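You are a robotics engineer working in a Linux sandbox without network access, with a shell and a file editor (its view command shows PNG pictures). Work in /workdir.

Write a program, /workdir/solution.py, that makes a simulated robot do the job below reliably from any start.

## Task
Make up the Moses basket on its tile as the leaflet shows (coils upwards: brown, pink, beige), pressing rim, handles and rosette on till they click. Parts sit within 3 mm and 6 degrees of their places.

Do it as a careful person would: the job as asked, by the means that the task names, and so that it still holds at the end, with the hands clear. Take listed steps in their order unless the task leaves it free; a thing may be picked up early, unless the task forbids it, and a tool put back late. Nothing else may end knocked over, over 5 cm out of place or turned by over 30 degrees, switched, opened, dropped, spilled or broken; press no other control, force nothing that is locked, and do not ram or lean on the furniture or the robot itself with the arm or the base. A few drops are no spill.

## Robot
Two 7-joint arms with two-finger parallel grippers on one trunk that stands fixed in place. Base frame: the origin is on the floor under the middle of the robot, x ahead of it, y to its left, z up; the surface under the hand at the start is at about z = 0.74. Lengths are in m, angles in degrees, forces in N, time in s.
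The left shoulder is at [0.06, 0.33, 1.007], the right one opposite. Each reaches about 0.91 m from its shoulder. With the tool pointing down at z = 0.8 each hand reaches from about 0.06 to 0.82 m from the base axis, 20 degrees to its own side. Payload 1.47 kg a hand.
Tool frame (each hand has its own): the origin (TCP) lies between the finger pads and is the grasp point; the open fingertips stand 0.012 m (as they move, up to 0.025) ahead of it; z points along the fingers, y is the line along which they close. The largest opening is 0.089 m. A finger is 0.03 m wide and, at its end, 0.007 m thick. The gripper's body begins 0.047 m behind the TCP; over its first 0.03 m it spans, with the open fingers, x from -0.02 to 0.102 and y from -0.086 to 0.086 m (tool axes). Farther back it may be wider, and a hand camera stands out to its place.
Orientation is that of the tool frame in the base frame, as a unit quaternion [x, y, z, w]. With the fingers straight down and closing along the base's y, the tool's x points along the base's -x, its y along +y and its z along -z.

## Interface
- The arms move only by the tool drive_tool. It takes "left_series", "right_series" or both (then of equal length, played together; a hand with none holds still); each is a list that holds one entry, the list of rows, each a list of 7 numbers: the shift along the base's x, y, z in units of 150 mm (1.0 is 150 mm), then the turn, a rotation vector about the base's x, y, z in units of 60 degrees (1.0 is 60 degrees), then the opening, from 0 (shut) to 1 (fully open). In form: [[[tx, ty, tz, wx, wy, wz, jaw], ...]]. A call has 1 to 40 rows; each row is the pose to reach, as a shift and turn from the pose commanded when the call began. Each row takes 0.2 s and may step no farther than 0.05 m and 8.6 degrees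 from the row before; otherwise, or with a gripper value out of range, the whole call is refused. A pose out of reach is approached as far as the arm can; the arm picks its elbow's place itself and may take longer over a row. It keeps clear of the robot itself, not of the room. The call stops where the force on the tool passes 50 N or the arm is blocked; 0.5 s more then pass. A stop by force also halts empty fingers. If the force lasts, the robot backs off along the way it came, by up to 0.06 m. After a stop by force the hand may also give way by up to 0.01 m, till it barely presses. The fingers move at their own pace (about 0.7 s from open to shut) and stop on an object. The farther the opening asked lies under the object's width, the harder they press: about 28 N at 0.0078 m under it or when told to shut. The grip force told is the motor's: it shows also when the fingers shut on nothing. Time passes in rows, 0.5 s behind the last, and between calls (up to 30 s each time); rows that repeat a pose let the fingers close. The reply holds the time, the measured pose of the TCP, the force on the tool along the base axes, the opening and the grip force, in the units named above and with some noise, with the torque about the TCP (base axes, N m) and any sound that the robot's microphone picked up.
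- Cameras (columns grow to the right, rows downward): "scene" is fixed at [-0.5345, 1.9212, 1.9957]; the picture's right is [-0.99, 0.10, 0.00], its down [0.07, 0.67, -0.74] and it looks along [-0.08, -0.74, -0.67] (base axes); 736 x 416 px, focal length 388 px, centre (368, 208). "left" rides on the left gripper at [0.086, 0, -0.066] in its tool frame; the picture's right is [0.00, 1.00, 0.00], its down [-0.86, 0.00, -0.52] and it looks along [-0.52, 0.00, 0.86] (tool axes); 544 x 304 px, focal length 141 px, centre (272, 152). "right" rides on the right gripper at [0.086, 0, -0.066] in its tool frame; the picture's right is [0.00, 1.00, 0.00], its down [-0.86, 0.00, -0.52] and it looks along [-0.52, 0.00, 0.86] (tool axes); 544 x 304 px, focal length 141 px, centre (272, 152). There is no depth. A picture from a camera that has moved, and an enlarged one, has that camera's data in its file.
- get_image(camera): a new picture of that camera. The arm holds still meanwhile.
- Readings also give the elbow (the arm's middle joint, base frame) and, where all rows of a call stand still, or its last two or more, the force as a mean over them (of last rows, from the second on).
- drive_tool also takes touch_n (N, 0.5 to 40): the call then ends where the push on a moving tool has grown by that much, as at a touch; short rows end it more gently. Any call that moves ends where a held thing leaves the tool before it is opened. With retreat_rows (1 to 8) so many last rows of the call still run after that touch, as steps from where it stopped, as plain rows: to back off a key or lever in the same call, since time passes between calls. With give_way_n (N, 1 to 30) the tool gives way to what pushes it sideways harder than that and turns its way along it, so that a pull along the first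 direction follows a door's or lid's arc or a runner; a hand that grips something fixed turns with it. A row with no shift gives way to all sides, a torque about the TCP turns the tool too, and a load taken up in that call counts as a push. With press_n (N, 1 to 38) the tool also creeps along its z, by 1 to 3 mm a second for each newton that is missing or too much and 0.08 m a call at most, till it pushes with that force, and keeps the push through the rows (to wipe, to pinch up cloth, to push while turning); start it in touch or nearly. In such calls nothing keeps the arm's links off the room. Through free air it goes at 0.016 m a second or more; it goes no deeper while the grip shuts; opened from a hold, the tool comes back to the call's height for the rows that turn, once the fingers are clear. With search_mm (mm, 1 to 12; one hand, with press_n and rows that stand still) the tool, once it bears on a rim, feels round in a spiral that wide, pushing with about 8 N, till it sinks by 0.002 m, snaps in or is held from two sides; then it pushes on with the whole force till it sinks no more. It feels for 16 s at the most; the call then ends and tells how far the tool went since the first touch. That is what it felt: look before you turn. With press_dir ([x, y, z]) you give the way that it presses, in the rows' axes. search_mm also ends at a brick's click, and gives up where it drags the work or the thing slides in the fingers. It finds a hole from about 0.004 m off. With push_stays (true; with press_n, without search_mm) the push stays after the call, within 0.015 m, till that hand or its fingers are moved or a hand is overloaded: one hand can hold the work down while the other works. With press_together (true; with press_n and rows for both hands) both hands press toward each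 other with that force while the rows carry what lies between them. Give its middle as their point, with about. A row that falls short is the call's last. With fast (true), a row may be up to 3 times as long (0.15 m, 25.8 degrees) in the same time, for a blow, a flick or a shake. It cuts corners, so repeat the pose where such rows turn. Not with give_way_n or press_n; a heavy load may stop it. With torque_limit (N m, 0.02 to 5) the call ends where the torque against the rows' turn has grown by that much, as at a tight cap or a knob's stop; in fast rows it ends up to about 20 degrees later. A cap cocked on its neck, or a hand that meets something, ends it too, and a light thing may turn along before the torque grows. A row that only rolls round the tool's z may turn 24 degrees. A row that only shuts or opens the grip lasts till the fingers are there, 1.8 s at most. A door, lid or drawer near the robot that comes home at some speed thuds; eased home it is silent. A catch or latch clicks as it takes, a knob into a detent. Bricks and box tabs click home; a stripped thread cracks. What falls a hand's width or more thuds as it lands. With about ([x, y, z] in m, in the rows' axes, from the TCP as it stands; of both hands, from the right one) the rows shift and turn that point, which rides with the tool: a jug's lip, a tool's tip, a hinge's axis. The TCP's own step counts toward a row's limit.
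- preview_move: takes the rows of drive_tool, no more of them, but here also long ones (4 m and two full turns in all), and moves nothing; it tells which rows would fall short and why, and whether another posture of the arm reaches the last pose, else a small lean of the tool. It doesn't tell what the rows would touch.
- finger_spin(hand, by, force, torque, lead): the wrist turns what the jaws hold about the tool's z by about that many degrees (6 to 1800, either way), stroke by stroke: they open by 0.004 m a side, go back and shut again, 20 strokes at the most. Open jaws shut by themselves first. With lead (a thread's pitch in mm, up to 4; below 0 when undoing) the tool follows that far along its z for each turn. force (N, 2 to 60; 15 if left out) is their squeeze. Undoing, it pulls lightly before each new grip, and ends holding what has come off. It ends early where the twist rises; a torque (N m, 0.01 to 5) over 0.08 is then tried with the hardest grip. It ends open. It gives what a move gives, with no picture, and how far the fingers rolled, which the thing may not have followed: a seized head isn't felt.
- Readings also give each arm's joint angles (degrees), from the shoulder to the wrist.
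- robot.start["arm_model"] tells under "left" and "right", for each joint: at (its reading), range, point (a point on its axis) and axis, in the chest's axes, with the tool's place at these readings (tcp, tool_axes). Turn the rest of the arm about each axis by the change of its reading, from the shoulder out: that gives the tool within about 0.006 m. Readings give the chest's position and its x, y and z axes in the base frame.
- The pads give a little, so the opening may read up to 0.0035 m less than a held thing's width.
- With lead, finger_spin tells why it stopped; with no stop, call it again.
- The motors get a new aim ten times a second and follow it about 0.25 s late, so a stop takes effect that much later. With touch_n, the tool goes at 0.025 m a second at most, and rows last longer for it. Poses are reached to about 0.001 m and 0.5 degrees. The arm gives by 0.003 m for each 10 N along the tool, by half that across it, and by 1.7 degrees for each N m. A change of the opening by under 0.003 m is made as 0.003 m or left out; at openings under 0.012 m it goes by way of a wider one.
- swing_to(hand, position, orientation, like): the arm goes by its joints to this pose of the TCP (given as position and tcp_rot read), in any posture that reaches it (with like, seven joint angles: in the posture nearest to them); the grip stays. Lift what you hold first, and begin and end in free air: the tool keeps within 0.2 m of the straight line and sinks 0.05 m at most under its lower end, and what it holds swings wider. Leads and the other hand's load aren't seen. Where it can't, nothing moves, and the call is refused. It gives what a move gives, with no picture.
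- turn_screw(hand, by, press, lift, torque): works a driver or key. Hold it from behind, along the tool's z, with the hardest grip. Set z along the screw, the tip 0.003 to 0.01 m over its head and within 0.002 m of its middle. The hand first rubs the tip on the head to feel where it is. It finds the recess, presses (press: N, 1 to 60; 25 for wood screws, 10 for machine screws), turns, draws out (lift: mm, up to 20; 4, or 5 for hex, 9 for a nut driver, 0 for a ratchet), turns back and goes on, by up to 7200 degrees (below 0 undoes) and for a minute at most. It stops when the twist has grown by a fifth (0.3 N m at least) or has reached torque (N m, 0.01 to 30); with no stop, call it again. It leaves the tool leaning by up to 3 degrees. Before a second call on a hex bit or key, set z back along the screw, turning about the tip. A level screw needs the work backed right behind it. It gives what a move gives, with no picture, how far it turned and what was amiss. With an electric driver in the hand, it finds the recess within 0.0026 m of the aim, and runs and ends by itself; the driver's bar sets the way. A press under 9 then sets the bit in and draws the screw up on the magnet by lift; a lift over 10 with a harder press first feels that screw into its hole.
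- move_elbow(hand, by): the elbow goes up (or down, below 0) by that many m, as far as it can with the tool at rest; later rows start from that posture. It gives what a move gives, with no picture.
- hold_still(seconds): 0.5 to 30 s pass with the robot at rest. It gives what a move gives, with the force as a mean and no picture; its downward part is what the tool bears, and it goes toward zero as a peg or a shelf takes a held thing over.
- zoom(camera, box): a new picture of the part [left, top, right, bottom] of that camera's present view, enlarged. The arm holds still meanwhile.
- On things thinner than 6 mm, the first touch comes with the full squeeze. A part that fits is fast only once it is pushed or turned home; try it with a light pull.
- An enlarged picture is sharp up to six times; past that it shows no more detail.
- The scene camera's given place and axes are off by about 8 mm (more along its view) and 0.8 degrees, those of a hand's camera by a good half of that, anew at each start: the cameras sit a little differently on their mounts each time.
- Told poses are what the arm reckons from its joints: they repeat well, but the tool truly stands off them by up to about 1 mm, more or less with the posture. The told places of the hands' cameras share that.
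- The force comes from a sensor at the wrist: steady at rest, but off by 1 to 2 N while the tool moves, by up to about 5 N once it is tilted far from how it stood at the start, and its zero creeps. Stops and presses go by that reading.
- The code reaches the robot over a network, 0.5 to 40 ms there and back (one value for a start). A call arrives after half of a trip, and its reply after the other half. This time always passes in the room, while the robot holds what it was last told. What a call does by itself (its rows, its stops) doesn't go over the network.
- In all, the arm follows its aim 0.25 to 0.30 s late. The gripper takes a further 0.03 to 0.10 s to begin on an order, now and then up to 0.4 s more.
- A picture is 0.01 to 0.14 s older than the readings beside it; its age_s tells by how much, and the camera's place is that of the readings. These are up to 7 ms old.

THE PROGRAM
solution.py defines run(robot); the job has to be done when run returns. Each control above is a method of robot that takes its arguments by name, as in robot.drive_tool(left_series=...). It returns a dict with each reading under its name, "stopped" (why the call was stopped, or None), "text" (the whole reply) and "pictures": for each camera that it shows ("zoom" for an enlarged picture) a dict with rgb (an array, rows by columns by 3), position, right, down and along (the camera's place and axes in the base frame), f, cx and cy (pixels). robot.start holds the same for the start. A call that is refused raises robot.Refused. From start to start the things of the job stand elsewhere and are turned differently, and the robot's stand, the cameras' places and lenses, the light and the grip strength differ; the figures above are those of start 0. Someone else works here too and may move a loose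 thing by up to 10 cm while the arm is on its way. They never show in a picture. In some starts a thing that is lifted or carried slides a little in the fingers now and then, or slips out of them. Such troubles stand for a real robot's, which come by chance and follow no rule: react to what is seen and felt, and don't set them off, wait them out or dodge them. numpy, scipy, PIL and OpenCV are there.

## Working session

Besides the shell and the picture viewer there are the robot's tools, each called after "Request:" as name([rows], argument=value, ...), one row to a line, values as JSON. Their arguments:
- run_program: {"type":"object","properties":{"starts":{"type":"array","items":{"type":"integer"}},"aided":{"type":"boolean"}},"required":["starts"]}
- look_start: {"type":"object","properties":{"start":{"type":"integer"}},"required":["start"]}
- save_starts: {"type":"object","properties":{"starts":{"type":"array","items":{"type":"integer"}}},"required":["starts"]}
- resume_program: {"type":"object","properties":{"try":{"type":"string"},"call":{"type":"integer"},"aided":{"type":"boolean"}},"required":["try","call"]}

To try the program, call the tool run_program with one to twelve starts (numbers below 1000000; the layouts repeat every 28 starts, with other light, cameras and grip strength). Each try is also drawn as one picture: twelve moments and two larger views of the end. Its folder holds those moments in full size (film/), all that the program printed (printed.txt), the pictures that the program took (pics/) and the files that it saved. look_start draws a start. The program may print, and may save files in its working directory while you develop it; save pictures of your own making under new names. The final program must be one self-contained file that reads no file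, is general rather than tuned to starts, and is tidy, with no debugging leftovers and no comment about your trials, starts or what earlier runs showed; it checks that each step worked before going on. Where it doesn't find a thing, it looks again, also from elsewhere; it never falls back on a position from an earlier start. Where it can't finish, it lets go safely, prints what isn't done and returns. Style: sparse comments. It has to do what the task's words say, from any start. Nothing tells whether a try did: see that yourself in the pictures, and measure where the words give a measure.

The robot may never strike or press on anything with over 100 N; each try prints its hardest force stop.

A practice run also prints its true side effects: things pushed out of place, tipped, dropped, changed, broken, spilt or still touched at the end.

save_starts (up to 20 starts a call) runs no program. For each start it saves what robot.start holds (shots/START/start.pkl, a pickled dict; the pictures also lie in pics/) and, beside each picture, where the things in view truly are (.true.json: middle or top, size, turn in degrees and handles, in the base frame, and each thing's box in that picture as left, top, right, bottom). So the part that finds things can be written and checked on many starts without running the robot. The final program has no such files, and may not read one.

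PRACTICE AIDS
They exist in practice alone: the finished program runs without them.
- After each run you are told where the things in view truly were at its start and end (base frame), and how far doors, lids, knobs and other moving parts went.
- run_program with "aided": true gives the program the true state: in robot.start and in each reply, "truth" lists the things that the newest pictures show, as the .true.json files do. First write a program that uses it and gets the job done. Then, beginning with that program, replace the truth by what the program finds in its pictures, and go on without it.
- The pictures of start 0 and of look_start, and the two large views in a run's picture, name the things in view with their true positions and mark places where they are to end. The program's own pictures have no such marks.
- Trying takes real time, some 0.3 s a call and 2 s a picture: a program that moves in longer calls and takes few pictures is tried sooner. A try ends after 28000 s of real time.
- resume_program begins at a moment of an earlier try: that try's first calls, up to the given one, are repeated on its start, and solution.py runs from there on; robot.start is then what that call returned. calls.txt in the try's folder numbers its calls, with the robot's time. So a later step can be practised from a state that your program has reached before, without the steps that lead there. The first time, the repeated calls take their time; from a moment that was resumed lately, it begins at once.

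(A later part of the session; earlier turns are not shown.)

```bash
cd /workdir && cat src/e_parts.py src/f_hand.py
```

```text
# ---------------------------------------------------------------- the kit, as on the leaflet

class Part:
    """seat: its place on the tile (x points to the foot end); period: the turn that leaves it alike;
    lying: how it lies when loose; entry: how far above its seat it meets the pins or the lining."""

    def __init__(self, name, shape, colour, seat, period=180, lying=np.eye(4), click=False):
        self.name, self.shape, self.colour, self.period, self.click = name, shape, colour, period, click
        self.seat = shift(*np.array(seat) * MM)
        self.lying = lying
        self.bedding = name in ('mattress', 'quilt', 'pillow')
        self.reversible = self.bedding or name.endswith('coil')
        guide = 5.0 if shape is LINING else LINING_TOP if seat[2] < RIM_TOP else PIN_TOP
        self.entry = (guide - seat[2]) * MM
        self.pose, self.lost, self.placed, self.clicked = None, True, False, False

    def alike(self, pose):
        return [pose @ turn('z', yaw) for yaw in range(0, 360, self.period)]

    def nearest(self, pose, to):
        return min(self.alike(pose), key=lambda T: gap(T, to)[1])

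    def middle(self, pose=None):
        return apply(self.pose if pose is None else pose, self.shape.middle)


LINING_TOP, RIM_TOP, PIN_TOP = 39.5, 39.6, 45.6
RIM_PINS = [(x, side * y) for x, y in ((-27.0, 23.4), (-10.0, 26.05), (10.0, 26.05)) for side in (1, -1)]
RIM_PINS.append((49.3, 0.0))

TILE = Shape(slab(75, 55, 10, 'marble'), *[pin((x, 0), 0, 2.0, 5.0, 1.2, 1.5, 'brass') for x in (-22, 22)])
BOARD = Shape(slab(390, 160, 9, 'green'), *[pin((x, -110), 0) for x in (-300, -280, 280, 300)])
LINING = Shape(oval([(0, 0, 0), (46.4, 24.3, 0), (47.4, 25.3, 1), (47.4, 25.3, 4.5), (46.4, 24.3, 5.5),
                     (44, 22, 5.5), (44, 22, 21), (44, 22, 37), (42.6, 20.6, 39.3), (41.2, 19.2, 39.3),
                     (41, 19, 21), (41, 19, 5), (0, 0, 5)], 'brown', 2.4))
RIM = Shape(ring(53.07, 29.66, 44.8, 22.8, 7.2, 2.4, 0.3, 'brown'), *[pin(at, 7.2) for at in RIM_PINS])
HOOD = Shape(bead((0, 23.35)), bead((0, -23.35)), canopy(23.64, 9.06, 23.12, 24.57, 0.87, -12.31, 2.07))
HANDLE = Shape(bead((10, 0)), bead((-10, 0)), arch(9.85, 9.0, 14.63, 25.78, 1.79))
ROSETTE = Shape(turned([(0, 0), (6, 0), (6, 6), (6.1, 9), (4, 10.2), (2, 11.3), (0, 11.5)], 'blue'))


def coil(a, b, colour):
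    return Shape(ring(a, b, 44.8, 22.8, 8.1, 2.4, 0.3, colour))


def kit():
    return [
        Part('lining', LINING, 'brown', (0, 0, 0)),
        Part('brown coil', coil(48.87, 26.81, 'brown'), 'brown', (0, 0, 4.9)),
        Part('pink coil', coil(50.2, 27.72, 'pink'), 'pink', (0, 0, 13.9)),
        Part('beige coil', coil(51.36, 28.53, 'beige'), 'beige', (0, 0, 22.9)),
        Part('rim', RIM, 'brown', (0, 0, 32.4), 360, click=True),
        Part('mattress', Shape(cushion(40, 18, 18.6, 2.44, 2.2, 'white')), 'white', (0, 0, 5)),
        Part('quilt', Shape(cushion(22.85, 16.38, 8.7, 3.68, 2, 'gingham')), 'gingham', (9.3, 0, 23.6)),
        Part('pillow', Shape(cushion(7.92, 12.3, 10, 3.9, 2.5, 'white')), 'white', (-26.7, 0, 23.6)),
        Part('hood', HOOD, 'ribbed', (-27, 0, RIM_TOP), 360, turn('y', -4.5)),
        Part('first handle', HANDLE, 'twine', (0, 26.05, RIM_TOP), 180, turn('x', 98), True),
        Part('second handle', HANDLE, 'twine', (0, -26.05, RIM_TOP), 180, turn('x', 98), True),
        Part('rosette', ROSETTE, 'blue', (49.3, 0, RIM_TOP), 30, click=True)]


class Bench:
    """The table, the board and the tile that the parts lie on."""

    def __init__(self, board, tile=None):
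        self.board, self.tile = board, tile
        self.table = board[2, 3] + BOARD.low[2]

    def slabs(self):
        return [(shape, pose) for shape, pose in ((BOARD, self.board), (TILE, self.tile)) if pose is not None]

    def height(self, points, grow=0.0):
        z = np.full(points.shape[:-1], self.table)
        for shape, pose in self.slabs():
            z[(np.abs(apply(inv(pose), points)[..., :2]) < shape.high[:2] + grow).all(-1)] = pose[2, 3]
        return z

    def edges(self, grow):
        """Points along the upper edges of the board and the tile."""
        s = np.linspace(0, 1, 200)[:, None, None]
        rounds = [apply(pose, shape.points[2:16:4] + grow * np.sign(shape.points[2:16:4]))
                  for shape, pose in self.slabs()]
        return np.vstack([(c + s * (np.roll(c, 1, 0) - c)).reshape(-1, 3) for c in rounds])

    def sunk(self, part, pose):
        points = apply(pose, part.shape.points)
        return (self.height(points, -3 * MM) - points[:, 2]).max()

    def pins(self):
        return np.vstack([apply(pose, shape.points[16:]) for shape, pose in self.slabs()])

    def before_leaflet(self, points):
        """How far points are in front of the leaflet, which leans back behind the board."""
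        local = apply(inv(self.board), points)
        return BOARD.high[1] + 0.012 + 0.6 * np.maximum(local[..., 2], 0) - local[..., 1]

    def holds(self, xy):
        """Which places are on or near the board, where parts may lie."""
        local = apply(inv(self.board), np.c_[xy, np.zeros(len(xy))])
        return (np.abs(local[:, 0]) < BOARD.high[0] + 0.15) & (np.abs(local[:, 1] + 0.12) < BOARD.high[1] + 0.12)

    def rest(self, part, xy, yaw, lying=None):
        """How a part lies with its middle there: flat, or leaning on an edge."""
        T = turn('z', yaw) @ (part.lying if lying is None else lying) @ shift(*-part.shape.middle)
        points, at = apply(T, part.shape.points[::1 + len(part.shape.points) // 300]), np.r_[xy, 0.0]
        leans = np.eye(3)[None]
        if np.ptp(self.height(points + at)) > 0:
            ways = np.radians(yaw_of(self.board) + np.arange(0, 360, 22.5))
            axes = np.c_[np.cos(ways), np.sin(ways), 0 * ways]
            leans = Rotation.from_rotvec(np.outer(np.radians(np.arange(0, 42, 2.0)), axes).reshape(-1, 3)).as_matrix()
        points = points @ leans.transpose(0, 2, 1) + at
        heights = (self.height(points) - points[..., 2]).max(1)
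        best = np.argmin(heights)
        pose = shift(*xy, heights[best])
        pose[:3, :3] = leans[best]
        return pose @ T

    def settle(self, part, pose):
        """The pose nearest to this one in which the part lies flat, or None if it could not lie flat there."""
        pose = min(part.alike(pose), key=lambda T: tilt_of(T @ inv(part.lying)))
        flat = self.rest(part, part.middle(pose)[:2], yaw_of(pose @ inv(part.lying)))
        distance, angle = gap(flat @ shift(*part.shape.middle), pose @ shift(*part.shape.middle))
        return flat if tilt_of(flat @ inv(part.lying)) < 0.1 and distance < 0.004 and angle < 10 else None


# ---------------------------------------------------------------- finding parts by colour and silhouette

UNSEEN = (0.25, 0.4)


def ramp(values, low, high):
    return np.clip((values - low) / (high - low), 0, 1)


def evidence(picture, colour):
    """How much each pixel looks like a colour, and how little like the ground round such a part."""
    shade = tone(cv2.GaussianBlur(picture.rgb, (0, 0), 1.0), 1.0) - picture.cast
    light, red, blue = np.moveaxis(shade, -1, 0)
    pink = ramp(red + 0.55 * blue, 0.07, 0.15)
    green = ramp(-red, 0.02, 0.11)
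    warmth = red - blue + 0.3 * (np.log(140) - light)
    warm = ramp(warmth, 0.22, 0.38) * (1 - pink) * (1 - green)
    like = {'green': green * ramp(-blue, 0.03, 0.09),
            'blue': ramp(blue - red, 0.04, 0.14) * ramp(blue, -0.08, -0.02),
            'pink': ramp(red + 0.55 * blue, 0.1, 0.3),
            'gingham': pink,
            'ribbed': np.minimum(pink + 0.8 * warm, 1),
            'white': (1 - green) * (1 - pink) * (1 - ramp(warmth, 0.3, 0.45)),
            'beige': warm * (1 - 0.5 * ramp(warmth, 0.6, 0.8)),
            'brown': warm * ramp(warmth, 0.25, 0.6),
            'twine': warm}[colour]
    both = np.stack([like, 1 - green if colour == 'white' else like], -1)
    return np.where(picture.finger_mask()[..., None], UNSEEN, both).astype(np.float32)


def on_plane(picture, points, z):
    """Where the rays to some points meet a level plane."""
    eye = picture.camera[:3, 3]
    return eye[:2] + (points[:, :2] - eye[:2]) * (eye[2] - z) / (eye[2] - points[:, 2:])


def plan_view(picture, image, centre, half, z, cell):
    """Evidence as maps of a level plane, indexed [x, y], and the place of their first cell."""
    x, y = (c + cell * np.arange(-int(h / cell), int(h / cell) + 1) for c, h in zip(centre, half))
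    uv = picture.project(np.stack(np.broadcast_arrays(x[:, None], y[None], z), -1))
    maps = np.where(picture.inside(uv)[..., None], picture.sample(uv, image), UNSEEN)
    return maps.astype(np.float32), np.array([x[0], y[0]])


def stencil(xy, cell):
    """Weights for a silhouette and, negative, for a band round it, and the place of their first cell."""
    corner = xy.min(0) - 6 * cell
    cells = np.round((xy - corner) / cell).astype(int)
    inside = np.zeros(cells.max(0) + 7, np.uint8)
    inside[cells[:, 0], cells[:, 1]] = 1
    away = cv2.distanceTransform(1 - inside, cv2.DIST_L2, 3) * cell
    band = (away > 1.1 * MM) & (away < 5 * MM)
    return np.stack([inside / inside.sum(), band / -band.sum()], -1).astype(np.float32), corner


def spot(part, picture, bench, count=3):
    """The likeliest poses of a part in a picture, as (score, pose), best first."""
    image, shape = evidence(picture, part.colour), part.shape
    z = bench.board[2, 3] + np.ptp(apply(part.lying, shape.points)[:, 2]) / 2
    low, high = picture.ground(z)
    cell = (2 if shape.radius > 0.03 else 1.5) * MM
    maps, corner = plan_view(picture, image, (low + high) / 2, (high - low) / 2 + shape.radius + 0.015, z, cell)
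    yaws = np.arange(0, {HANDLE: 360, RIM: 180, ROSETTE: 1}.get(shape, part.period), 15)
    best = np.zeros(maps.shape[:2], np.float32)
    for yaw in yaws:
        weights, start = stencil(apply(turn('z', yaw) @ part.lying, shape.cloud - shape.middle)[:, :2], cell)
        scores = cv2.matchTemplate(maps, weights, cv2.TM_CCORR)
        i, j = np.round(-start / cell).astype(int)
        window = best[i:i + scores.shape[0], j:j + scores.shape[1]]
        np.maximum(window, scores, out=window)
    peaks = np.argwhere((best == ndimage.maximum_filter(best, int(0.8 * shape.radius / cell))) & (best > 0.2))
    peaks = corner + cell * peaks[np.argsort(-best[peaks[:, 0], peaks[:, 1]])]
    found = []
    for xy in peaks[bench.holds(peaks)][:count]:
        maps, first = plan_view(picture, image, xy, (shape.radius + 0.07,) * 2, z, MM)

        def slide(xy, yaw, reach):
            weights, start = stencil(on_plane(picture, apply(bench.rest(part, xy, yaw), shape.cloud), z), MM)
            low = np.round((start - first) / MM).astype(int) - reach
            high = low + weights.shape[:2] + 2 * reach
            if min(low) < 0 or (high > maps.shape[:2]).any():
                return 0.0, xy, yaw
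            scores = cv2.matchTemplate(maps[low[0]:high[0], low[1]:high[1]], weights, cv2.TM_CCORR)
            _, score, _, at = cv2.minMaxLoc(scores)
            return score, xy + first + (low + at[::-1]) * MM - start, yaw

        score, at, yaw = max((slide(xy, yaw, 14) for yaw in yaws), key=lambda r: r[0])
        for step in (6, 2):
            score, at, yaw = max((slide(at, yaw + d, 5) for d in (0, -step, step)), key=lambda r: r[0])
        found.append((score, bench.rest(part, at, yaw)))
    return sorted(found, key=lambda r: -r[0])


def rim_way(rim, pictures):
    """The rim's pose, or that turned about, by which has light where the pins at its two ends should be."""
    def light(pose):
        tips = apply(pose, [(x * MM, y * MM, 0.0117) for x, y in RIM_PINS if abs(x) > 20])
        return sum(np.log(p.sample(p.project(tips)[None], cv2.blur(p.rgb, (3, 3))) + 8).sum() for p in pictures)

    return max((rim, rim @ turn('z', 180)), key=light)


def footprint(shape, pose):
    return cv2.convexHull((apply(pose, shape.points)[:, :2] / MM).astype(np.float32))


def overlap(one, two):
    return cv2.intersectConvexConvex(one, two)[0] > 0.25 * min(cv2.contourArea(one), cv2.contourArea(two))


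def sort_out(parts, pictures, bench, taken):
    """Gives each part the pose that explains the pictures best, no two on the same spot."""
    seen, choices = {}, [(0.0, [], list(taken))]
    for part in parts:
        if part.shape not in seen:
            found = sorted((r for p in pictures for r in spot(part, p, bench)), key=lambda r: -r[0])
            seen[part.shape] = [(score, T, footprint(part.shape, T)) for score, T in found[:10] if score > 0.3]
        grown = [(total, poses + [None], spots) for total, poses, spots in choices]
        grown += [(total + score, poses + [T], spots + [area])
                  for total, poses, spots in choices for score, T, area in seen[part.shape]
                  if not any(overlap(area, other) for other in spots)]
        choices = sorted(grown, key=lambda c: -c[0])[:150]
    return choices[0][1]


def known_scene(picture, bodies):
    """Which of some bodies each pixel shows (-1: none), and about how far away."""
    to_camera = inv(picture.camera)
    faces = [apply(to_camera @ pose, shape.points)[shape.quads] for shape, pose in bodies] + [np.ones((1, 4, 3))]
    owner = np.repeat(np.r_[:len(bodies), -1], [len(f) for f in faces])
    faces = np.vstack(faces)
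    depths = faces[:, :, 2].mean(1)
    ids = paint(picture.size, picture.pixels(faces[:-1]), depths[:-1], np.arange(len(faces) - 1))
    return owner[ids], depths[ids].astype(np.float32)


def traces(part, picture, bodies, points):
    """How much a picture speaks for (up to 1) or against (down to -1) a part being at some points."""
    like = evidence(picture, part.colour)[..., 0]
    owner, depth = known_scene(picture, bodies)
    votes, grow = 2 * like - 1, np.ones((7, 7), np.uint8)
    for i in range(len(bodies)):
        if (owner == i).any() and like[owner == i].mean() > 0.25:
            mask = cv2.dilate((owner == i).astype(np.uint8), grow) > 0
            votes[mask] = np.minimum(votes[mask], 0)
    votes[picture.finger_mask() > 0] = 0
    local = apply(inv(picture.camera), points)
    uv = picture.pixels(local)
    votes, depth = np.moveaxis(picture.sample(uv, np.stack([votes, depth], -1)), -1, 0)
    return votes * (picture.inside(uv) & (local[..., 2] < depth + 0.004))


def guesses(part, pictures, bench, bodies, near, count=6):
    """Poses of a part, however it may have fallen, that best suit its colour in several pictures."""
    cell, shape, rng = 2 * MM, part.shape, np.random.default_rng(0)
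    half = 0.09 + shape.radius
    corner = np.r_[near[:2] - half, bench.table - cell]
    size = np.array([int(2 * half / cell)] * 2 + [55])
    grid = corner + cell * np.indices(size, np.float32).reshape(3, -1, size[2]).transpose(1, 2, 0)
    volume = np.mean([traces(part, p, bodies, grid) for p in pictures], 0)
    volume[grid[..., 2] < bench.height(grid[:, :1]) - MM] = -1
    volume = volume.reshape(size)
    points = shape.cloud[rng.choice(len(shape.cloud), 90, replace=False)] - shape.middle
    seeds = np.argwhere(volume > 0.5 * volume.max())
    if volume.max() < 0.2:
        return []

    def scores(turns, middles):
        cells = np.round((points @ turns.as_matrix().transpose(0, 2, 1) + middles[:, None] - corner) / cell)
        return volume[tuple(np.clip(cells.astype(int), 0, size - 1).transpose(2, 0, 1))].mean(1)

    def tumbled(n, spread):
        return Rotation.from_rotvec(rng.normal(size=(n, 3)) * spread)

    n = 60000
    turns = (tumbled(n, rng.choice([0.05, 0.3, 2.0], (n, 1))) * tumbled(n, (0, 0, 9))
             * Rotation.from_matrix(part.lying[:3, :3]))
    middles = corner + cell * rng.choice(seeds, n) - turns.apply(rng.choice(points, n))
    best = np.argsort(-scores(turns, middles))[:150]
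    turns, middles = turns[best], middles[best]
    for step in 5 * MM * 0.85 ** np.arange(12):
        parents = np.repeat(np.arange(150), 30)
        own = np.tile(np.arange(30) > 0, 150)[:, None] * step
        turns = tumbled(len(parents), own / shape.radius) * turns[parents]
        middles = middles[parents] + rng.normal(size=(len(parents), 3)) * own * 0.6
        marks = scores(turns, middles).reshape(150, 30)
        best = 30 * np.arange(150) + marks.argmax(1)
        turns, middles, marks = turns[best], middles[best], marks.max(1)
    found = []
    for i in np.argsort(-marks):
        pose = twist(np.r_[middles[i], turns[i].as_rotvec()])
        if part.reversible and pose[2, 2] < 0:
            pose = pose @ turn('x', 180)
        pose = pose @ shift(*-shape.middle)
        distinct = (gap(part.nearest(pose, T), T) for T in found)
        if marks[i] > 0 and all(distance > 0.005 or angle > 20 for distance, angle in distinct):
            found.append(pose)
    return found[:count]


def find_board(pictures, z):
    """The pose of the green board, its y axis pointing away from the robot."""
    cell, green = 3 * MM, 0.0
    for picture in pictures:
        maps, corner = plan_view(picture, evidence(picture, 'green'), (0.6, 0.0), (0.4, 0.8), z, cell)
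        green = np.maximum(green, maps[..., 0])
    labels, count = ndimage.label(ndimage.binary_opening(green > 0.6, iterations=2))
    if count:
        cells = np.argwhere(labels == 1 + np.argmax(np.bincount(labels.ravel())[1:]))
        centre, size, angle = cv2.minAreaRect(cells.astype(np.float32))
        if np.allclose(np.sort(size)[::-1] * cell, 2 * BOARD.high[:2], atol=0.04):
            return level(*(corner + cell * np.array(centre)), z, wrap(angle + 90 * (size[0] > size[1]), 180) - 90)
    return None


def calibrate(pictures, tile, z_slack):
    """Finds how a camera sits on its mount, and the tile's pose, from views of the tile."""
    slack = np.r_[[6 * MM] * 3, np.radians([0.7] * 3), 0.02, 0.02, z_slack, np.radians([0.03, 0.03, 5])]

    def place(v):
        for picture in pictures:
            picture.camera = picture.told @ twist(v[:6] * slack[:6])
        return tile @ twist(v[6:] * slack[6:])

    v, quality = np.zeros(12), 0.0
    for reach in (14, 8, 4, 2, 1.2, 0.8, 0.8):
        only = ('marble', 'brass') if reach < 3 else ('marble',)
        matches = [match(TILE, place(v), p, reach * MM, only=only) for p in pictures]
        v, quality = adjust(v, place, [m for m in matches if m], reach, 2.0)
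    return twist(v[:6] * slack[:6]), place(v), quality


# ---------------------------------------------------------------- one arm

GIVE = 0.7 * MM


def between(A, B, step=0.045, spin=0.0):
    """Poses from A to B in steps that a row allows, turning by spin degrees about the vertical on the way."""
    rest = rotvec(turn('z', -spin) @ B @ inv(A))
    way = B[:3, 3] - A[:3, 3]
    count = max(1, int(np.ceil(max(np.linalg.norm(way) / step,
                                   (abs(spin) + np.degrees(np.linalg.norm(rest))) / 8.0))))
    poses = []
    for s in np.arange(1, count + 1) / count:
        T = turn('z', s * spin) @ twist(np.r_[0, 0, 0, s * rest]) @ A
        T[:3, 3] = A[:3, 3] + s * way
        poses.append(T)
    return poses


def camera_view(point, yaw, pitch, distance, aside=0.0):
    """Tool pose whose camera sees a point from this distance, aside degrees towards the fingers."""
    tool = down(yaw, pitch)
    ray = tool @ MOUNT @ turn('x', -aside)
    return shift(*(np.asarray(point) - ray[:3, 3] - distance * ray[:3, 2])) @ tool


class Hand:
    """aim is the pose last commanded, pose the one last read; load is a held part and its pose in the tool.

    fix is how the camera is off its mount, bias how this arm's reckoning is off the other's.
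    """

    def __init__(self, robot, side):
        self.robot, self.side = robot, side
        self.outward = 1 if side == 'left' else -1
        self.chain = Chain(robot.start['arm_model'][side], np.array(robot.start['chest position']))
        self.home = shift(0.3, 0.035 + 0.415 * self.outward, 1.08) @ down(180)
        self.fix, self.bias, self.cast = np.eye(4), np.zeros(3), np.zeros(3)
        self.asked, self.snapped = WIDEST, False
        self.load = self.grip = self.first_hold = None
        self.read(robot.start)
        self.aim = self.pose

    def read(self, reply):
        self.pose = shift(*(reply[self.side + '_position'] + self.bias))
        self.pose[:3, :3] = Rotation.from_quat(reply[self.side + '_tcp_rot']).as_matrix()
        self.opening = reply[self.side + '_opening']
        self.squeeze = reply[self.side + '_grasp_force']
        self.force = np.array(reply[self.side + '_contact_force'])
        self.joints = np.radians(reply[self.side + '_joint angles'])
        self.snapped |= any(word in reply.get('text', '') for word in ('snap', 'click'))
        self.reply = reply

    def reaches(self, *poses):
        return all(T[1, 3] * self.outward > 0.1 - 0.55 * T[0, 3] and self.chain.solve(T) is not None
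                   for T in poses)

    def drive(self, poses, settle=2, **options):
        """Plays poses as rows; tells whether the hand got to the last one."""
        poses = list(poses) + list(poses[-1:]) * settle
        while poses:
            rows = []
            for T in poses[:40]:
                way, spin = T[:3, 3] - self.aim[:3, 3], np.degrees(rotvec(T @ inv(self.aim)))
                if np.linalg.norm(spin) > 165:
                    break
                rows.append([*(way / 0.15).tolist(), *(spin / 60).tolist(), float(self.asked / WIDEST)])
            self.read(self.robot.drive_tool(**{self.side + '_series': [rows]}, **options))
            self.aim, poses = poses[len(rows) - 1], poses[len(rows):]
            distance, angle = gap(self.aim, self.pose)
            if (self.reply['stopped'] or 'out of reach' in self.reply['text'] or angle > 5
                    or distance > 0.015 + GIVE * np.linalg.norm(self.force)):
                self.aim = self.pose
                return False
        return True

    def line(self, target, step=0.045, **options):
        return self.drive(between(self.aim, target, step), **options)

    def creep(self, target, step=0.002):
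        """Goes down to a pose, taking up on the way what the arm stands off sideways; gives that share."""
        self.line(lifted(target, 0.003), step)
        self.line(shift(*(target - self.pose)[:2, 3] * 0.7) @ target, step)
        return shift(*(self.aim - target)[:2, 3])

    def press(self):
        """Pushes straight down from a touch till something snaps. The arm bends outwards, which is taken up."""
        start, touch = self.aim, self.pose
        outwards = (start[:3, 3] - self.chain.shoulder) * (1, 1, 0)
        slant = UP + 0.33 * outwards / np.linalg.norm(outwards)
        for _ in range(20):
            step = 0.25 * MM * self.force * (1, 1, 0) - 2 * MM * slant
            if self.snapped or not self.line(shift(*step) @ self.aim, MM, settle=3) or self.force[2] > 41:
                break
            slid = self.pose[:3, 3] - touch[:3, 3]
            if np.linalg.norm(slid[:2]) > 0.003 or slid[2] < -0.008:
                break
        self.line(at_height(start, self.pose[2, 3]), 0.004, settle=3)

    def rest(self, seconds=0.5):
        self.read(self.robot.hold_still(seconds=seconds))

    def spin_to(self, target):
        """The turn about the vertical that takes the wrist to a pose without meeting its end stop."""
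        q = self.chain.solve(target, margin=3.0)
        if q is None:
            return None
        bearing = [np.arctan2(*(T[:3, 3] - self.chain.shoulder)[1::-1]) for T in (self.aim, target)]
        needed = np.degrees(bearing[1] - bearing[0] - self.chain.roll_sense * (q[6] - self.joints[6]))
        R = target @ inv(self.aim)
        return needed + wrap(np.degrees(np.arctan2(R[1, 0] - R[0, 1], R[0, 0] + R[1, 1])) - needed)

    def swing(self, target):
        """Goes by the joints into the elbow-up posture; for use in free air."""
        q = self.chain.solve(target, margin=3.0)
        if q is None:
            return False
        try:
            self.read(self.robot.swing_to(
                hand=self.side, position=(target[:3, 3] - self.bias).tolist(), like=np.degrees(q).tolist(),
                orientation=Rotation.from_matrix(target[:3, :3]).as_quat().tolist()))
        except self.robot.Refused:
            return False
        arrived = gap(target, self.pose)[0] < 0.003 and not self.reply['stopped']
        self.aim = target if arrived else self.pose
        return arrived

    def jaws(self, opening):
        self.asked = float(np.clip(opening, 0.0, WIDEST))
        self.drive([self.aim], settle=1)

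    def look(self, point, span):
        """An enlarged picture that shows about span m round a point."""
        local = apply(inv(self.pose @ MOUNT @ self.fix), point)
        whole = self.robot.start['pictures'][self.side]
        size = np.array(whole['rgb'].shape[1::-1])
        half = size / 2 / np.clip(size[1] * local[2] / (whole['f'] * span), 1.0, 6.0)
        middle = np.array([whole['cx'], whole['cy']]) + whole['f'] * local[:2] / max(local[2], 0.01)
        middle = np.clip(middle, half, size - half)
        reply = self.robot.zoom(camera=self.side, box=np.r_[middle - half, middle + half].tolist())
        picture = Picture(reply['pictures']['zoom'], self.fix, self.bias, self.opening, self.cast)
        self.cast = picture.cast
        return picture
```

```bash
cd /workdir && cat src/g_grips.py src/h_plan.py; cat x_trace.py; cat lq.sh tr.sh lg.sh mk.sh
```

```text
# ---------------------------------------------------------------- grips

class Grip:
    """The tool's pose in a part's frame, the part's width there and the opening to come in with.

    Built in a frame, in mm: the pads meet at x and their lowest corner is at the height tips.
    """

    def __init__(self, x, tips, width, pitch=0.0, spare=12.0, frame=turn('z', 180)):
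        self.width, self.wide, self.pitch = width * MM, min((width + spare) * MM, WIDEST), pitch
        slope = np.tan(np.radians(abs(pitch))) + 1e-9
        ahead = (min(30 / np.hypot(1, slope), 5 / slope) - 5 * slope) / 2
        side = 1 if pitch >= 0 else -1
        self.tool = (frame @ shift((x - side * ahead) * MM, 0, tips * MM) @ down(0, pitch)
                     @ shift(-side * 0.015, 0, -fingertip(self.width)))


def fitting_grips(part):
    """Upright grips, the camera at the foot end, that leave the fingers clear of the basket."""
    shape = part.shape
    width, top = 2 * shape.high[1] / MM, shape.high[2] / MM
    if shape is ROSETTE:
        return [Grip(0, 2.0, 12)]
    if shape is HANDLE:
        return [Grip(0, 10.8, 3.6, spare=10)]
    if shape is HOOD:
        return [Grip(2, 1.9, width)]
    if shape is LINING:
        return [Grip(0, 18.0, 44, spare=16)]
    if part.bedding:
        return [Grip(0, top - 6.0, width)]
    return [Grip(0, 1.5, width), Grip(0, 3.0, width, spare=7)]


PASSING_GRIP = Grip(-7, -3.0, 28.2, spare=8, frame=turn('y', -90) @ turn('x', 90))


def pinches(part):
    """Where else a part can be pinched, the surest places first: (point, closing direction, width) in mm."""
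    shape = part.shape
    length, width, top = 2 * shape.high[0] / MM, 2 * shape.high[1] / MM, shape.high[2] / MM
    along, across = np.eye(3)[:2]
    if shape is HANDLE:
        return [[((0, 0, 4.5), along, 28.2)],
                [((x, 0, 4.5), turn('z', yaw)[:3, 0], 8.2) for x in (10, -10) for yaw in (0, 20, -20, 90)],
                [((0, 0, 20), across, 3.6)]]
    if shape is ROSETTE:
        return [[((0, 0, 5), turn('z', yaw)[:3, 0], 12) for yaw in range(0, 180, 15)]]
    if shape is HOOD:
        return [[((0, 0, 4.5), across, width)],
                [((0, side * 23.35, 4.5), turn('z', -side * yaw)[:3, 0], 8.2) for side in (1, -1) for yaw in (30, 50)]]
    if part.bedding:
        return [[((0, 0, top / 2), across, width)], [((0, 0, top / 2), along, length)]]
    a, b, z, width = (42.5, 20.5, 33, 44) if shape is LINING else (
        (length / 2 + 44.8) / 2, (width / 2 + 22.8) / 2, 4.0, width)
    wall = []
    for t in np.radians(np.arange(0, 360, 30)):
        c, s = np.cos(t), np.sin(t)
        r = (abs(c) ** 2.4 + abs(s) ** 2.4) ** (-1 / 2.4)
        normal = np.array([np.sign(c) * abs(c) ** 1.4 / a, np.sign(s) * abs(s) ** 1.4 / b, 0])
        wall.append(((a * r * c, b * r * s, z), normal / np.linalg.norm(normal), width / 2 - 19))
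    return [[((0, 0, z), across, width)], wall]


def loose_grips(part):
    """Any grip that will do to move a part from where it lies, the simplest first."""
    depths = (9.0,) if part.shape is LINING else (5.5, 3.0, 2.0) if part.bedding else (3.0, 1.5)
    for group, aside in itertools.product(pinches(part), (0, 7, -7, 11, -11)):
        for pitch in (0, -12, 12, -22, 22, -32, 30, -42, -55)[:3 if aside else None]:
            for (point, closing, width), flip in itertools.product(group, (1, -1)):
                y = flip * part.pose[:3, :3] @ closing
                if abs(y[2]) < 0.55:
                    x = np.cross(y, UP) / np.linalg.norm(y[:2])
                    frame = shift(*apply(part.pose, np.array(point) * MM))
                    frame[:3, :3] = np.c_[x, y, np.cross(x, y)]
                    for depth, spare in itertools.product(depths, (4.0,) if width == 8.2 else (12.0, 6.0)):
                        yield Grip(aside, -depth, width, pitch, spare, inv(part.pose) @ frame)


# ---------------------------------------------------------------- what is where, and what is free

def touches(tool, boxes, points):
    local = apply(inv(tool), points)
    local = local[(np.abs(local) < 0.12).all(1)]
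    return any(((local > low) & (local < high)).all(1).any() for low, high in boxes)


def corners_of(tool, boxes):
    return apply(tool, np.vstack([box_corners(*box) for box in boxes]))


class Scene:
    """The parts and the bench as last seen, and the moves that they leave room for."""

    def __init__(self, hands):
        self.hands, self.parts = hands, kit()
        self.bench, self.failed = None, []

    def bodies(self, but=None):
        """Shapes and poses of the parts that lie about or are built in."""
        held = [hand.load[0] for hand in self.hands if hand.load]
        return [(p.shape, p.pose) for p in self.parts if p.pose is not None and p is not but and p not in held]

    def built(self):
        return [(part.shape, part.pose) for part in self.parts if part.placed]

    def things(self, but=None):
        return np.vstack([apply(pose, shape.cloud[::7]) for shape, pose in self.bodies(but)] + [self.bench.pins()])

    def clearance(self, tool, opening):
        """How high the gripper is above the bench."""
        corners = corners_of(tool, gripper_boxes(opening, opening))
        return (corners[:, 2] - self.bench.height(corners)).min()

    def fits(self, tool, shut, wide, things, room=3 * MM, under=0.4 * MM):
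        """Whether the gripper has room there, beside things and above the bench."""
        boxes, grow = gripper_boxes(shut, wide, under, True), min(room, 2.5 * MM)
        corners = corners_of(tool, boxes)
        return ((corners[:, 2] > self.bench.height(corners, grow)).all()
                and self.bench.before_leaflet(corners).min() > 6 * MM
                and not touches(tool, boxes, self.bench.edges(grow))
                and not touches(tool, gripper_boxes(shut, wide, room, True), things))

    def view_above(self, hand, tool):
        return next((lifted(tool, rise) for rise in (0.09, 0.06, 0.04) if hand.reaches(lifted(tool, rise))), None)

    def can_grip(self, hand, tool, grip, things, room=3 * MM, under=0.4 * MM):
        return (not any(gap(tool, T)[0] < 0.003 and gap(tool, T)[1] < 8 for T in self.failed)
                and self.fits(tool, grip.width, grip.wide, things, room, under)
                and hand.reaches(tool) and self.view_above(hand, tool) is not None)

    def seat(self, part):
        """Where a part goes, judged from the one that it sits on."""
        lining, rim = self.parts[0], self.parts[4]
        base = rim if part.seat[2, 3] >= RIM_TOP * MM else lining
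        if part is base or not base.placed:
            return self.bench.tile @ part.seat
        return base.pose @ inv(base.seat) @ part.seat

    def fitters(self, part):
        tool = self.seat(part) @ fitting_grips(part)[0].tool
        return [hand for hand in self.hands if hand.reaches(tool, lifted(tool, 0.07))]

    def takers(self, part):
        """Hands and grips that lead to the seat, a handle's by way of the other hand."""
        fitters = self.fitters(part)
        ways = [(hand, grip) for hand in fitters for grip in fitting_grips(part)]
        if part.shape is HANDLE:
            ways += [(hand, PASSING_GRIP) for hand in self.hands[::-1] if set(fitters) - {hand}]
        return ways

    def direct(self, part, pose, takers, things, room=3 * MM):
        """A hand, a pose of the part and a grip with which it can be taken from there and fitted."""
        for (hand, grip), T in itertools.product(takers, part.alike(pose)):
            tool = T @ grip.tool
            if tool[2, 2] < -0.75 and self.can_grip(hand, tool, grip, things, room):
                return hand, T, grip
        return None

    def free_spots(self, part, near, things):
        """Flat places with room round them, as (x, y), the handiest first."""
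        reach = part.shape.radius + 0.025
        xy = np.mgrid[0.36:0.74:0.02, -0.44:0.45:0.02].reshape(2, -1).T
        ring_ = reach * np.exp(1j * np.linspace(0, 2 * np.pi, 24))[:, None].view(float)
        ground = self.bench.height(np.pad(xy[:, None] + ring_, ((0, 0), (0, 0), (0, 1))))
        on_board = np.abs(ground - self.bench.board[2, 3]).max(1) < MM
        on_table = np.abs(ground - self.bench.table).max(1) < MM
        good = (on_board | on_table) & self.bench.holds(xy) & (cKDTree(things[:, :2]).query(xy)[0] > reach)
        pale = part.colour in ('white', 'beige')
        cost = (np.linalg.norm(xy - near, axis=1) + 0.7 * np.linalg.norm(xy - self.bench.tile[:2, 3], axis=1)
                + (0.6 if pale else 0.1) * on_table)
        return xy[good][np.argsort(cost[good])]

    def better_place(self, hand, part, held, grip, things, anywhere=False):
        """Where a hand can lay down a part, held like that, so that it can be fitted from there."""
        takers = self.takers(part)
        stances = [T for lying in (part.lying, np.eye(4))[:1 + (part.shape is HANDLE)] for T in part.alike(lying)]
        stances = [T for T in stances if (T @ inv(held))[2, 2] < -0.5][:1]
        if not stances or (stances[0] @ inv(held))[2, 0] < -0.56:
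            return None
        spots = self.free_spots(part, hand.pose[:2, 3] if hand.load else part.pose[:2, 3], things)
        for xy in spots[np.linalg.norm(spots - hand.chain.shoulder[:2], axis=1) < 0.8][:150]:
            if not (anywhere or any(np.linalg.norm(xy - h.chain.shoulder[:2]) < 0.68 for h, _ in takers)):
                continue
            now = hand.pose if hand.load else part.pose @ inv(held)
            poses = [self.bench.rest(part, xy, yaw, stances[0]) for yaw in range(0, 360, 30)]
            for T in sorted(poses, key=lambda T: gap(T @ inv(held), now)[1]):
                tool = T @ inv(held)
                if (hand.reaches(tool, lifted(tool, 0.06))
                        and self.fits(tool, grip.width, grip.width + 0.008, things, under=-2 * MM)
                        and (anywhere or all(self.direct(part, level(*xy + off, 0, yaw) @ shift(*-xy) @ T, takers, things)
                                             for off, yaw in ((0.008, 15), (-0.008, -15), (0, 0))))):
                    return T
        return None

    def plan(self, part):
        """How to take a part: hand, the part's pose, grip, and whether it can be fitted in that grip."""
        things, takers, own = self.things(part), self.takers(part), apply(part.pose, part.shape.cloud[::3])
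        hands = sorted(self.hands, key=lambda hand: np.linalg.norm(part.pose[:3, 3] - hand.chain.shoulder))
        for room in (3 * MM, 1.5 * MM, 0.3 * MM):
            way = self.direct(part, part.pose, takers, things, room)
            if way:
                return *way, True
            for grip, hand in itertools.product(loose_grips(part), hands):
                tool = part.pose @ grip.tool
                if (self.can_grip(hand, tool, grip, things, room)
                        and not touches(tool, gripper_boxes(grip.wide, grip.wide, 0.7 * MM), own)
                        and self.better_place(hand, part, inv(grip.tool), grip, things) is not None):
                    return hand, part.pose, grip, False
        return None

    def route(self, hand, target):
        """Poses that take a hand up, across and down to a target, no higher than need be."""
        start, things = hand.aim, self.things()
        spin = hand.spin_to(target)
        if spin is None:
            return None
        middle = (start[:3, 3] + target[:3, 3]) / 2 - hand.chain.shoulder
        via = hand.chain.shoulder + middle * min(1.0, 0.52 / np.linalg.norm(middle[:2]))
        lowest = min(start[2, 3], target[2, 3])
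        for rise in (0.0, 0.015, 0.03, 0.05, 0.075, 0.1, 0.14, 0.2):
            A, B = (at_height(T, max(T[2, 3], lowest + rise)) for T in (start, target))
            C, D = (shift(*(np.r_[via[:2], max(A[2, 3], B[2, 3])] - T[:3, 3])) @ T for T in (A, B))
            for turning in (spin, spin - 360 * np.sign(spin)):
                for across in (between(A, B, 0.035, turning),
                               between(A, C, 0.035) + between(C, D, spin=turning) + between(D, B, 0.035)):
                    if self.passable(hand, [A] + across, things):
                        return between(start, A) + across + between(B, target, 0.03)
        return None

    def passable(self, hand, poses, things):
        tree = cKDTree(things) if hand.load else None
        shut, wide = sorted((hand.opening, hand.opening if hand.load else hand.asked))
        for A, B in zip(poses, poses[1:]):
            for T in between(A, B, 0.012):
                if not self.fits(T, shut, wide, things, 5 * MM, 4 * MM):
                    return False
                if hand.load:
                    points = apply(T @ hand.load[1], hand.load[0].shape.cloud[::9])
                    if ((points[:, 2] - self.bench.height(points)).min() < 4 * MM
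                            or tree.query(points, distance_upper_bound=4 * MM)[0].min() < 1):
                        return False
        roll = hand.joints[6]
        for T in poses:
            q = hand.chain.solve(T, margin=2.0)
            if q is None or abs(q[6] - roll) > 2.0:
                return False
            roll = q[6]
        return True




# ======================= debugging wrappers (not part of the final program)
import pickle,time as _time,traceback as _tb
np.set_printoptions(precision=2,suppress=True,linewidth=220)
_S=dict(n=0,k=0,f=None,clock=0,job=None)
def log(*a):
    if _S['f'] is None:_S['f']=open('log.txt','w')
    print(*a,file=_S['f'],flush=True)
def _p(T): return '(%.1f %.1f %.1f y%.1f t%.1f)'%(*T[:3,3]*1000,yaw_of(T),tilt_of(T))
class _Robot:
    def __init__(s,r):s.r=r;s.start=r.start;s.Refused=r.Refused
    def __getattr__(s,name):
        def call(**k):
            try:r=getattr(s.r,name)(**k)
            except s.r.Refused as e:log('   REFUSED',name,e);raise
            _S['n']+=1;_S['clock']=r.get('clock',_S['clock'])
            if 'truth' in r:_truth(r['truth'])
            if name not in('zoom','swing_to') or r['stopped']:
                side=k.get('hand') or ('left' if 'left_series' in k else 'right' if 'right_series' in k else _S.get('side','right'));_S['side']=side
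                extra=[l for l in r['text'].split('\n') if l.strip() and not l.startswith(('left_','right_','chest','clock')) and 'joints allow' not in l]
                log('     #%d %.1fs'%(_S['n'],_S['clock']),name[:5],side[0],len(k.get(side+'_series',[[]])[0]),{a:b for a,b in k.items() if 'series' not in a and a not in('hand','position','orientation','like','seconds')} or '',np.array(r[side+'_position'])*1000,'F',np.array(r[side+'_contact_force']),'op %.1f/%.1f'%(r[side+'_opening']*1000,r[side+'_grasp_force']),'STOP '+r['stopped'][:34]+r['stopped'][34:].replace('the force on the tool changed by as much as was asked; the commanded pose now lies on the row\'s line, as far along as the tool got','TOUCH') if r['stopped'] else '',[e for e in extra if not r['stopped'] or r['stopped'] not in e] or '')
            return r
        return call
_fit=fit
def fit(shape,pose,pictures,slack,*a,**k):
    T,q=_fit(shape,pose,pictures,slack,*a,**k)
    who=sys._getframe(1).f_code.co_name;D=inv(pose)@T;_S['k']+=1
    log('   fit%03d'%_S['k'],who,_p(T),'d',D[:3,3]*1000,np.degrees(rotvec(D)),'q %.2f'%q)
    if shape is not BOARD:
        p=pictures[-1];im=np.ascontiguousarray(p.rgb[:,:,::-1]).astype('u1');others=a[1] if len(a)>1 else k.get('others',())
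        m=match(shape,T,p,.8*MM,others,k.get('only'))
        if m:
            for u,good in zip(p.project(apply(T,m['points'])),(m['weight']>.2)&(np.abs(misfit(m,p.project(apply(T,m['points']))))<.5)):
                x,y=np.round(u).astype(int);im[y,x]=(0,255,255) if good else (0,0,255)
        cv2.putText(im,'%d %s q%.2f'%(_S['k'],who,q),(4,16),0,.5,(255,255,255))
        _S.setdefault('ims',{})[_S['k']]=cv2.imencode('.jpg',im,[1,92])[1]
        _S.setdefault('fits',{})[_S['k']]=dict(who=who,pose=pose,T=T,q=q,name=_S.get('part'),pics=[p.n for p in pictures])
    return T,q
import sys
_N={'lining':'hessian lining','brown coil':'brown twine coil','pink coil':'pink twine coil','beige coil':'beige twine coil','rim':'pinned rim','mattress':'oval mattress','quilt':'gingham quilt','pillow':'tiny pillow','hood':'gingham hood','first handle':'twine handle','second handle':'twine handle','rosette':'ribbon rosette'}
def _truth(things):
    if isinstance(things,dict):things=things.get('things',[])
    _S['now']=things;last=_S.setdefault('true',{});j=_S['job']
    for t in things:
        k=t['name']
        if k=='twine handle':
            hs=[p for p in j.parts if 'handle' in p.name];at=lambda p:next((h.pose[:3,3] for h in j.hands if h.load and h.load[0] is p),np.full(3,9.) if p.pose is None else p.middle())
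            k=min(hs,key=lambda p:np.linalg.norm(at(p)-t['centre'])).name
        v=np.r_[np.array(t['centre'])*1000,t['yaw'],t['tilt']]
        if k in last and np.abs(v-last[k]).max()>1.1 and not any(h.load and k in(_N[h.load[0].name],h.load[0].name) for h in j.hands):log('   TRUE',k,v)
        last[k]=v
def _verdict(j):
    last=_S.get('true',{});t=last.get('small marble tile')
    if t is None:return
    T=level(t[0]*MM,t[1]*MM,.759,t[3]);out=[]
    for p in j.parts:
        v=last.get(p.name,last.get(_N[p.name]))
        if v is not None:
            d=(apply(inv(T),v[:3]*MM)-p.middle(p.seat))*1000;out.append('%s %.0f,%.0f,%.0f y%.0f t%.0f'%(p.name[:6],*d,wrap(v[3]-t[3],p.period if p.period>30 else 1e-9),v[4]))
    log('VERDICT tile',t,'|','; '.join(out))
def _check(j):
    st=dict(rounds=j.rounds,bench=(j.bench.board,j.bench.tile),
      parts=[{k:v for k,v in p.__dict__.items() if k in('pose','lost','placed','clicked')} for p in j.parts],
      hands=[{k:((v[0].name,v[1]) if k=='load' and v else v.__dict__ if k=='grip' and v else v) for k,v in h.__dict__.items() if k not in('robot','chain','reply','home')} for h in j.hands],
      start={k:v for k,v in _S['start'].items() if k not in('pictures','truth')})
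    _S.setdefault('checks',{})[_S['n']]=pickle.dumps(st)
def _restore(robot,st):
    robot.start=_S['start']=dict(st['start'],pictures={s:dict(rgb=np.zeros((304,544,3)),f=140.6,cx=272,cy=152) for s in('left','right')})
    j=Job(robot);j.rounds=st['rounds'];j.bench=Bench(*st['bench'])
    for p,d in zip(j.parts,st['parts']):p.__dict__.update(d)
    by={p.name:p for p in j.parts}
    for h,d in zip(j.hands,st['hands']):
        h.__dict__.update(d)
        if h.load:h.load=by[h.load[0]],h.load[1]
        if d['grip']:h.grip=Grip(0,0,10);h.grip.__dict__.update(d['grip'])
    return j
def _resume(robot):
    import base64
    st=pickle.loads(base64.b64decode(RESUME[1]));_S['n']=RESUME[0];j=_restore(robot,st)
    if 'experiment' in globals():return experiment(j)
    stop=j.parts.index(j.unfinished()[0])+RESUME[2];f=j.unfinished
    j.unfinished=lambda:[p for p in f() if j.parts.index(p)<stop]
    try:j.work()
    except Trouble as t:print('Not done',t)
    for h in j.hands:j.park(h)
def _wrap(cls,name,show=None):
    f=getattr(cls,name)
    def g(self,*a,**k):
        if name=='step':_S['part']=self.unfinished()[0].name;_check(self);log('== step',_S['part'],'#%d'%_S['n'])
        elif not show:log('  '+name,*[getattr(x,'name',getattr(x,'side','')) for x in a],'#%d'%_S['n'])
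        r=f(self,*a,**k)
        if show:show(self,r,*a)
        return r
    setattr(cls,name,g)
for _n in('step','take','lay_down','hand_over','fit_on','true_up','overview','press_home','put_back','find_basket'):_wrap(Job,_n)
_wrap(Job,'plan',lambda s,r,p:log('   plan',p.name,_p(p.pose),r and (r[0].side,'pitch',r[2].pitch,'width %.1f'%(r[2].width*1000),r[3])))
_wrap(Job,'survey',lambda s,r,*a:log('  survey',*['%s %s;'%(p.name,'NONE' if p.pose is None else _p(p.pose)) for p in s.parts if not p.placed],'bias',s.hands[1].bias*1000))
_wrap(Job,'route',lambda s,r,*a:r is None and log('   NO ROUTE',_p(a[0].aim),_p(a[1])))
_wrap(Job,'gauge',lambda s,r,h,*a:h.load and log('   held off by',(h.load[1]@h.grip.tool)[:3,3]*1000,np.degrees(rotvec(h.load[1]@h.grip.tool))))
_hunt=Job.hunt
def _h(s,part,near):
    n=_S['n'];others=[(p.name,p.pose) for p in s.parts if p.pose is not None and p is not part];log('  hunt',part.name,near*1000,'#%d'%n)
    r=_hunt(s,part,near);log('  HUNT',part.name,r and _p(part.pose),r and part.middle()*1000,'true',_S.get('true',{}).get(part.name,_S.get('true',{}).get(_N[part.name])))
    _S.setdefault('hunts',[]).append(dict(part=part.name,near=near,others=others,placed=[p.name for p in s.parts if p.placed and p is not part],bench=(s.bench.board,s.bench.tile),pics=[k for k in _S['pics'] if k>n],found=r and part.pose,true=_S.get('true',{}).get(part.name,_S.get('true',{}).get(_N[part.name]))))
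    return r
Job.hunt=_h
def _keep(s,p,*a):
    p.n=_S['n'];_S.setdefault('pics',{})[p.n]=dict(p.__dict__,rgb=None,side=s.side,truth=_S.get('now'))
_wrap(Hand,'look',_keep)
Job.note=lambda s,*w:log('  NOTE',*w)
_init=Job.__init__
def _i(s,r):_init(s,r);_S['job']=s
Job.__init__=_i
_run=run
def run(robot):
    t=_time.process_time()
    _S['start']=robot.start
    try:(_resume if 'RESUME' in globals() else _run)(_Robot(robot))
    except Exception:log(_tb.format_exc());print(_tb.format_exc()[-600:])
    j=_S['job'];_verdict(j);log('END cpu %.0f'%(_time.process_time()-t),'clock',_S['clock'],'calls',_S['n'])
    pickle.dump(dict(hunts=_S.get('hunts'),checks=_S.get('checks'),ims=_S.get('ims'),fits=_S.get('fits'),pics=_S.get('pics'),fix={h.side:h.fix for h in j.hands},bench=j.bench and (j.bench.board,j.bench.tile),poses={p.name:p.pose for p in j.parts}),open('dbg.pkl','wb'))
#!/bin/bash
# lq.sh RUN: log without the uneventful moves
./lg.sh $1 $2 | grep -v "drive . [0-9]* \(t[0-9.]* \)\?\[.*F \[ *-\?0\.[0-9]* *-\?0\.[0-9]* *-\?0\.[0-9]* *\] op [0-9.]*/[0-9.]* *$" | grep -v "^ *File\|^ *~\|^ *\^\|hold_"
#!/bin/bash
# tr.sh BATCH: troubles per start
for d in runs/$1_start*; do echo "${d##*_}: $(grep -h 'NOTE TROUBLE' $d/log.txt | sed 's/  NOTE TROUBLE \(the \)\?//' | uniq -c | tr -s ' ' | tr '\n' ';' | cut -c1-${2:-330}) $(grep -h '^END\|Error' $d/log.txt | tr '\n' ' ')"; done
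#!/bin/bash
# lg.sh RUN [pattern]: short log
sed -e "s/STOP stopped in row \([0-9]*\) ([a-z]* hand): the force on the tool changed.*got/TOUCH@\1/; s/{'touch_n': \([0-9.]*\)}/t\1/; s/  */ /g" $(ls -d runs/${1%_*}_start${1#*_} runs/${1}_* 2>/dev/null | head -1)/log.txt | cut -c1-${2:-170}
#!/bin/bash
cd /workdir; cat src/[a-z]*.py > solution.py
[ "$1" = final ] || cat x_trace.py >> solution.py
python -c "import ast;ast.parse(open('solution.py').read())"
```

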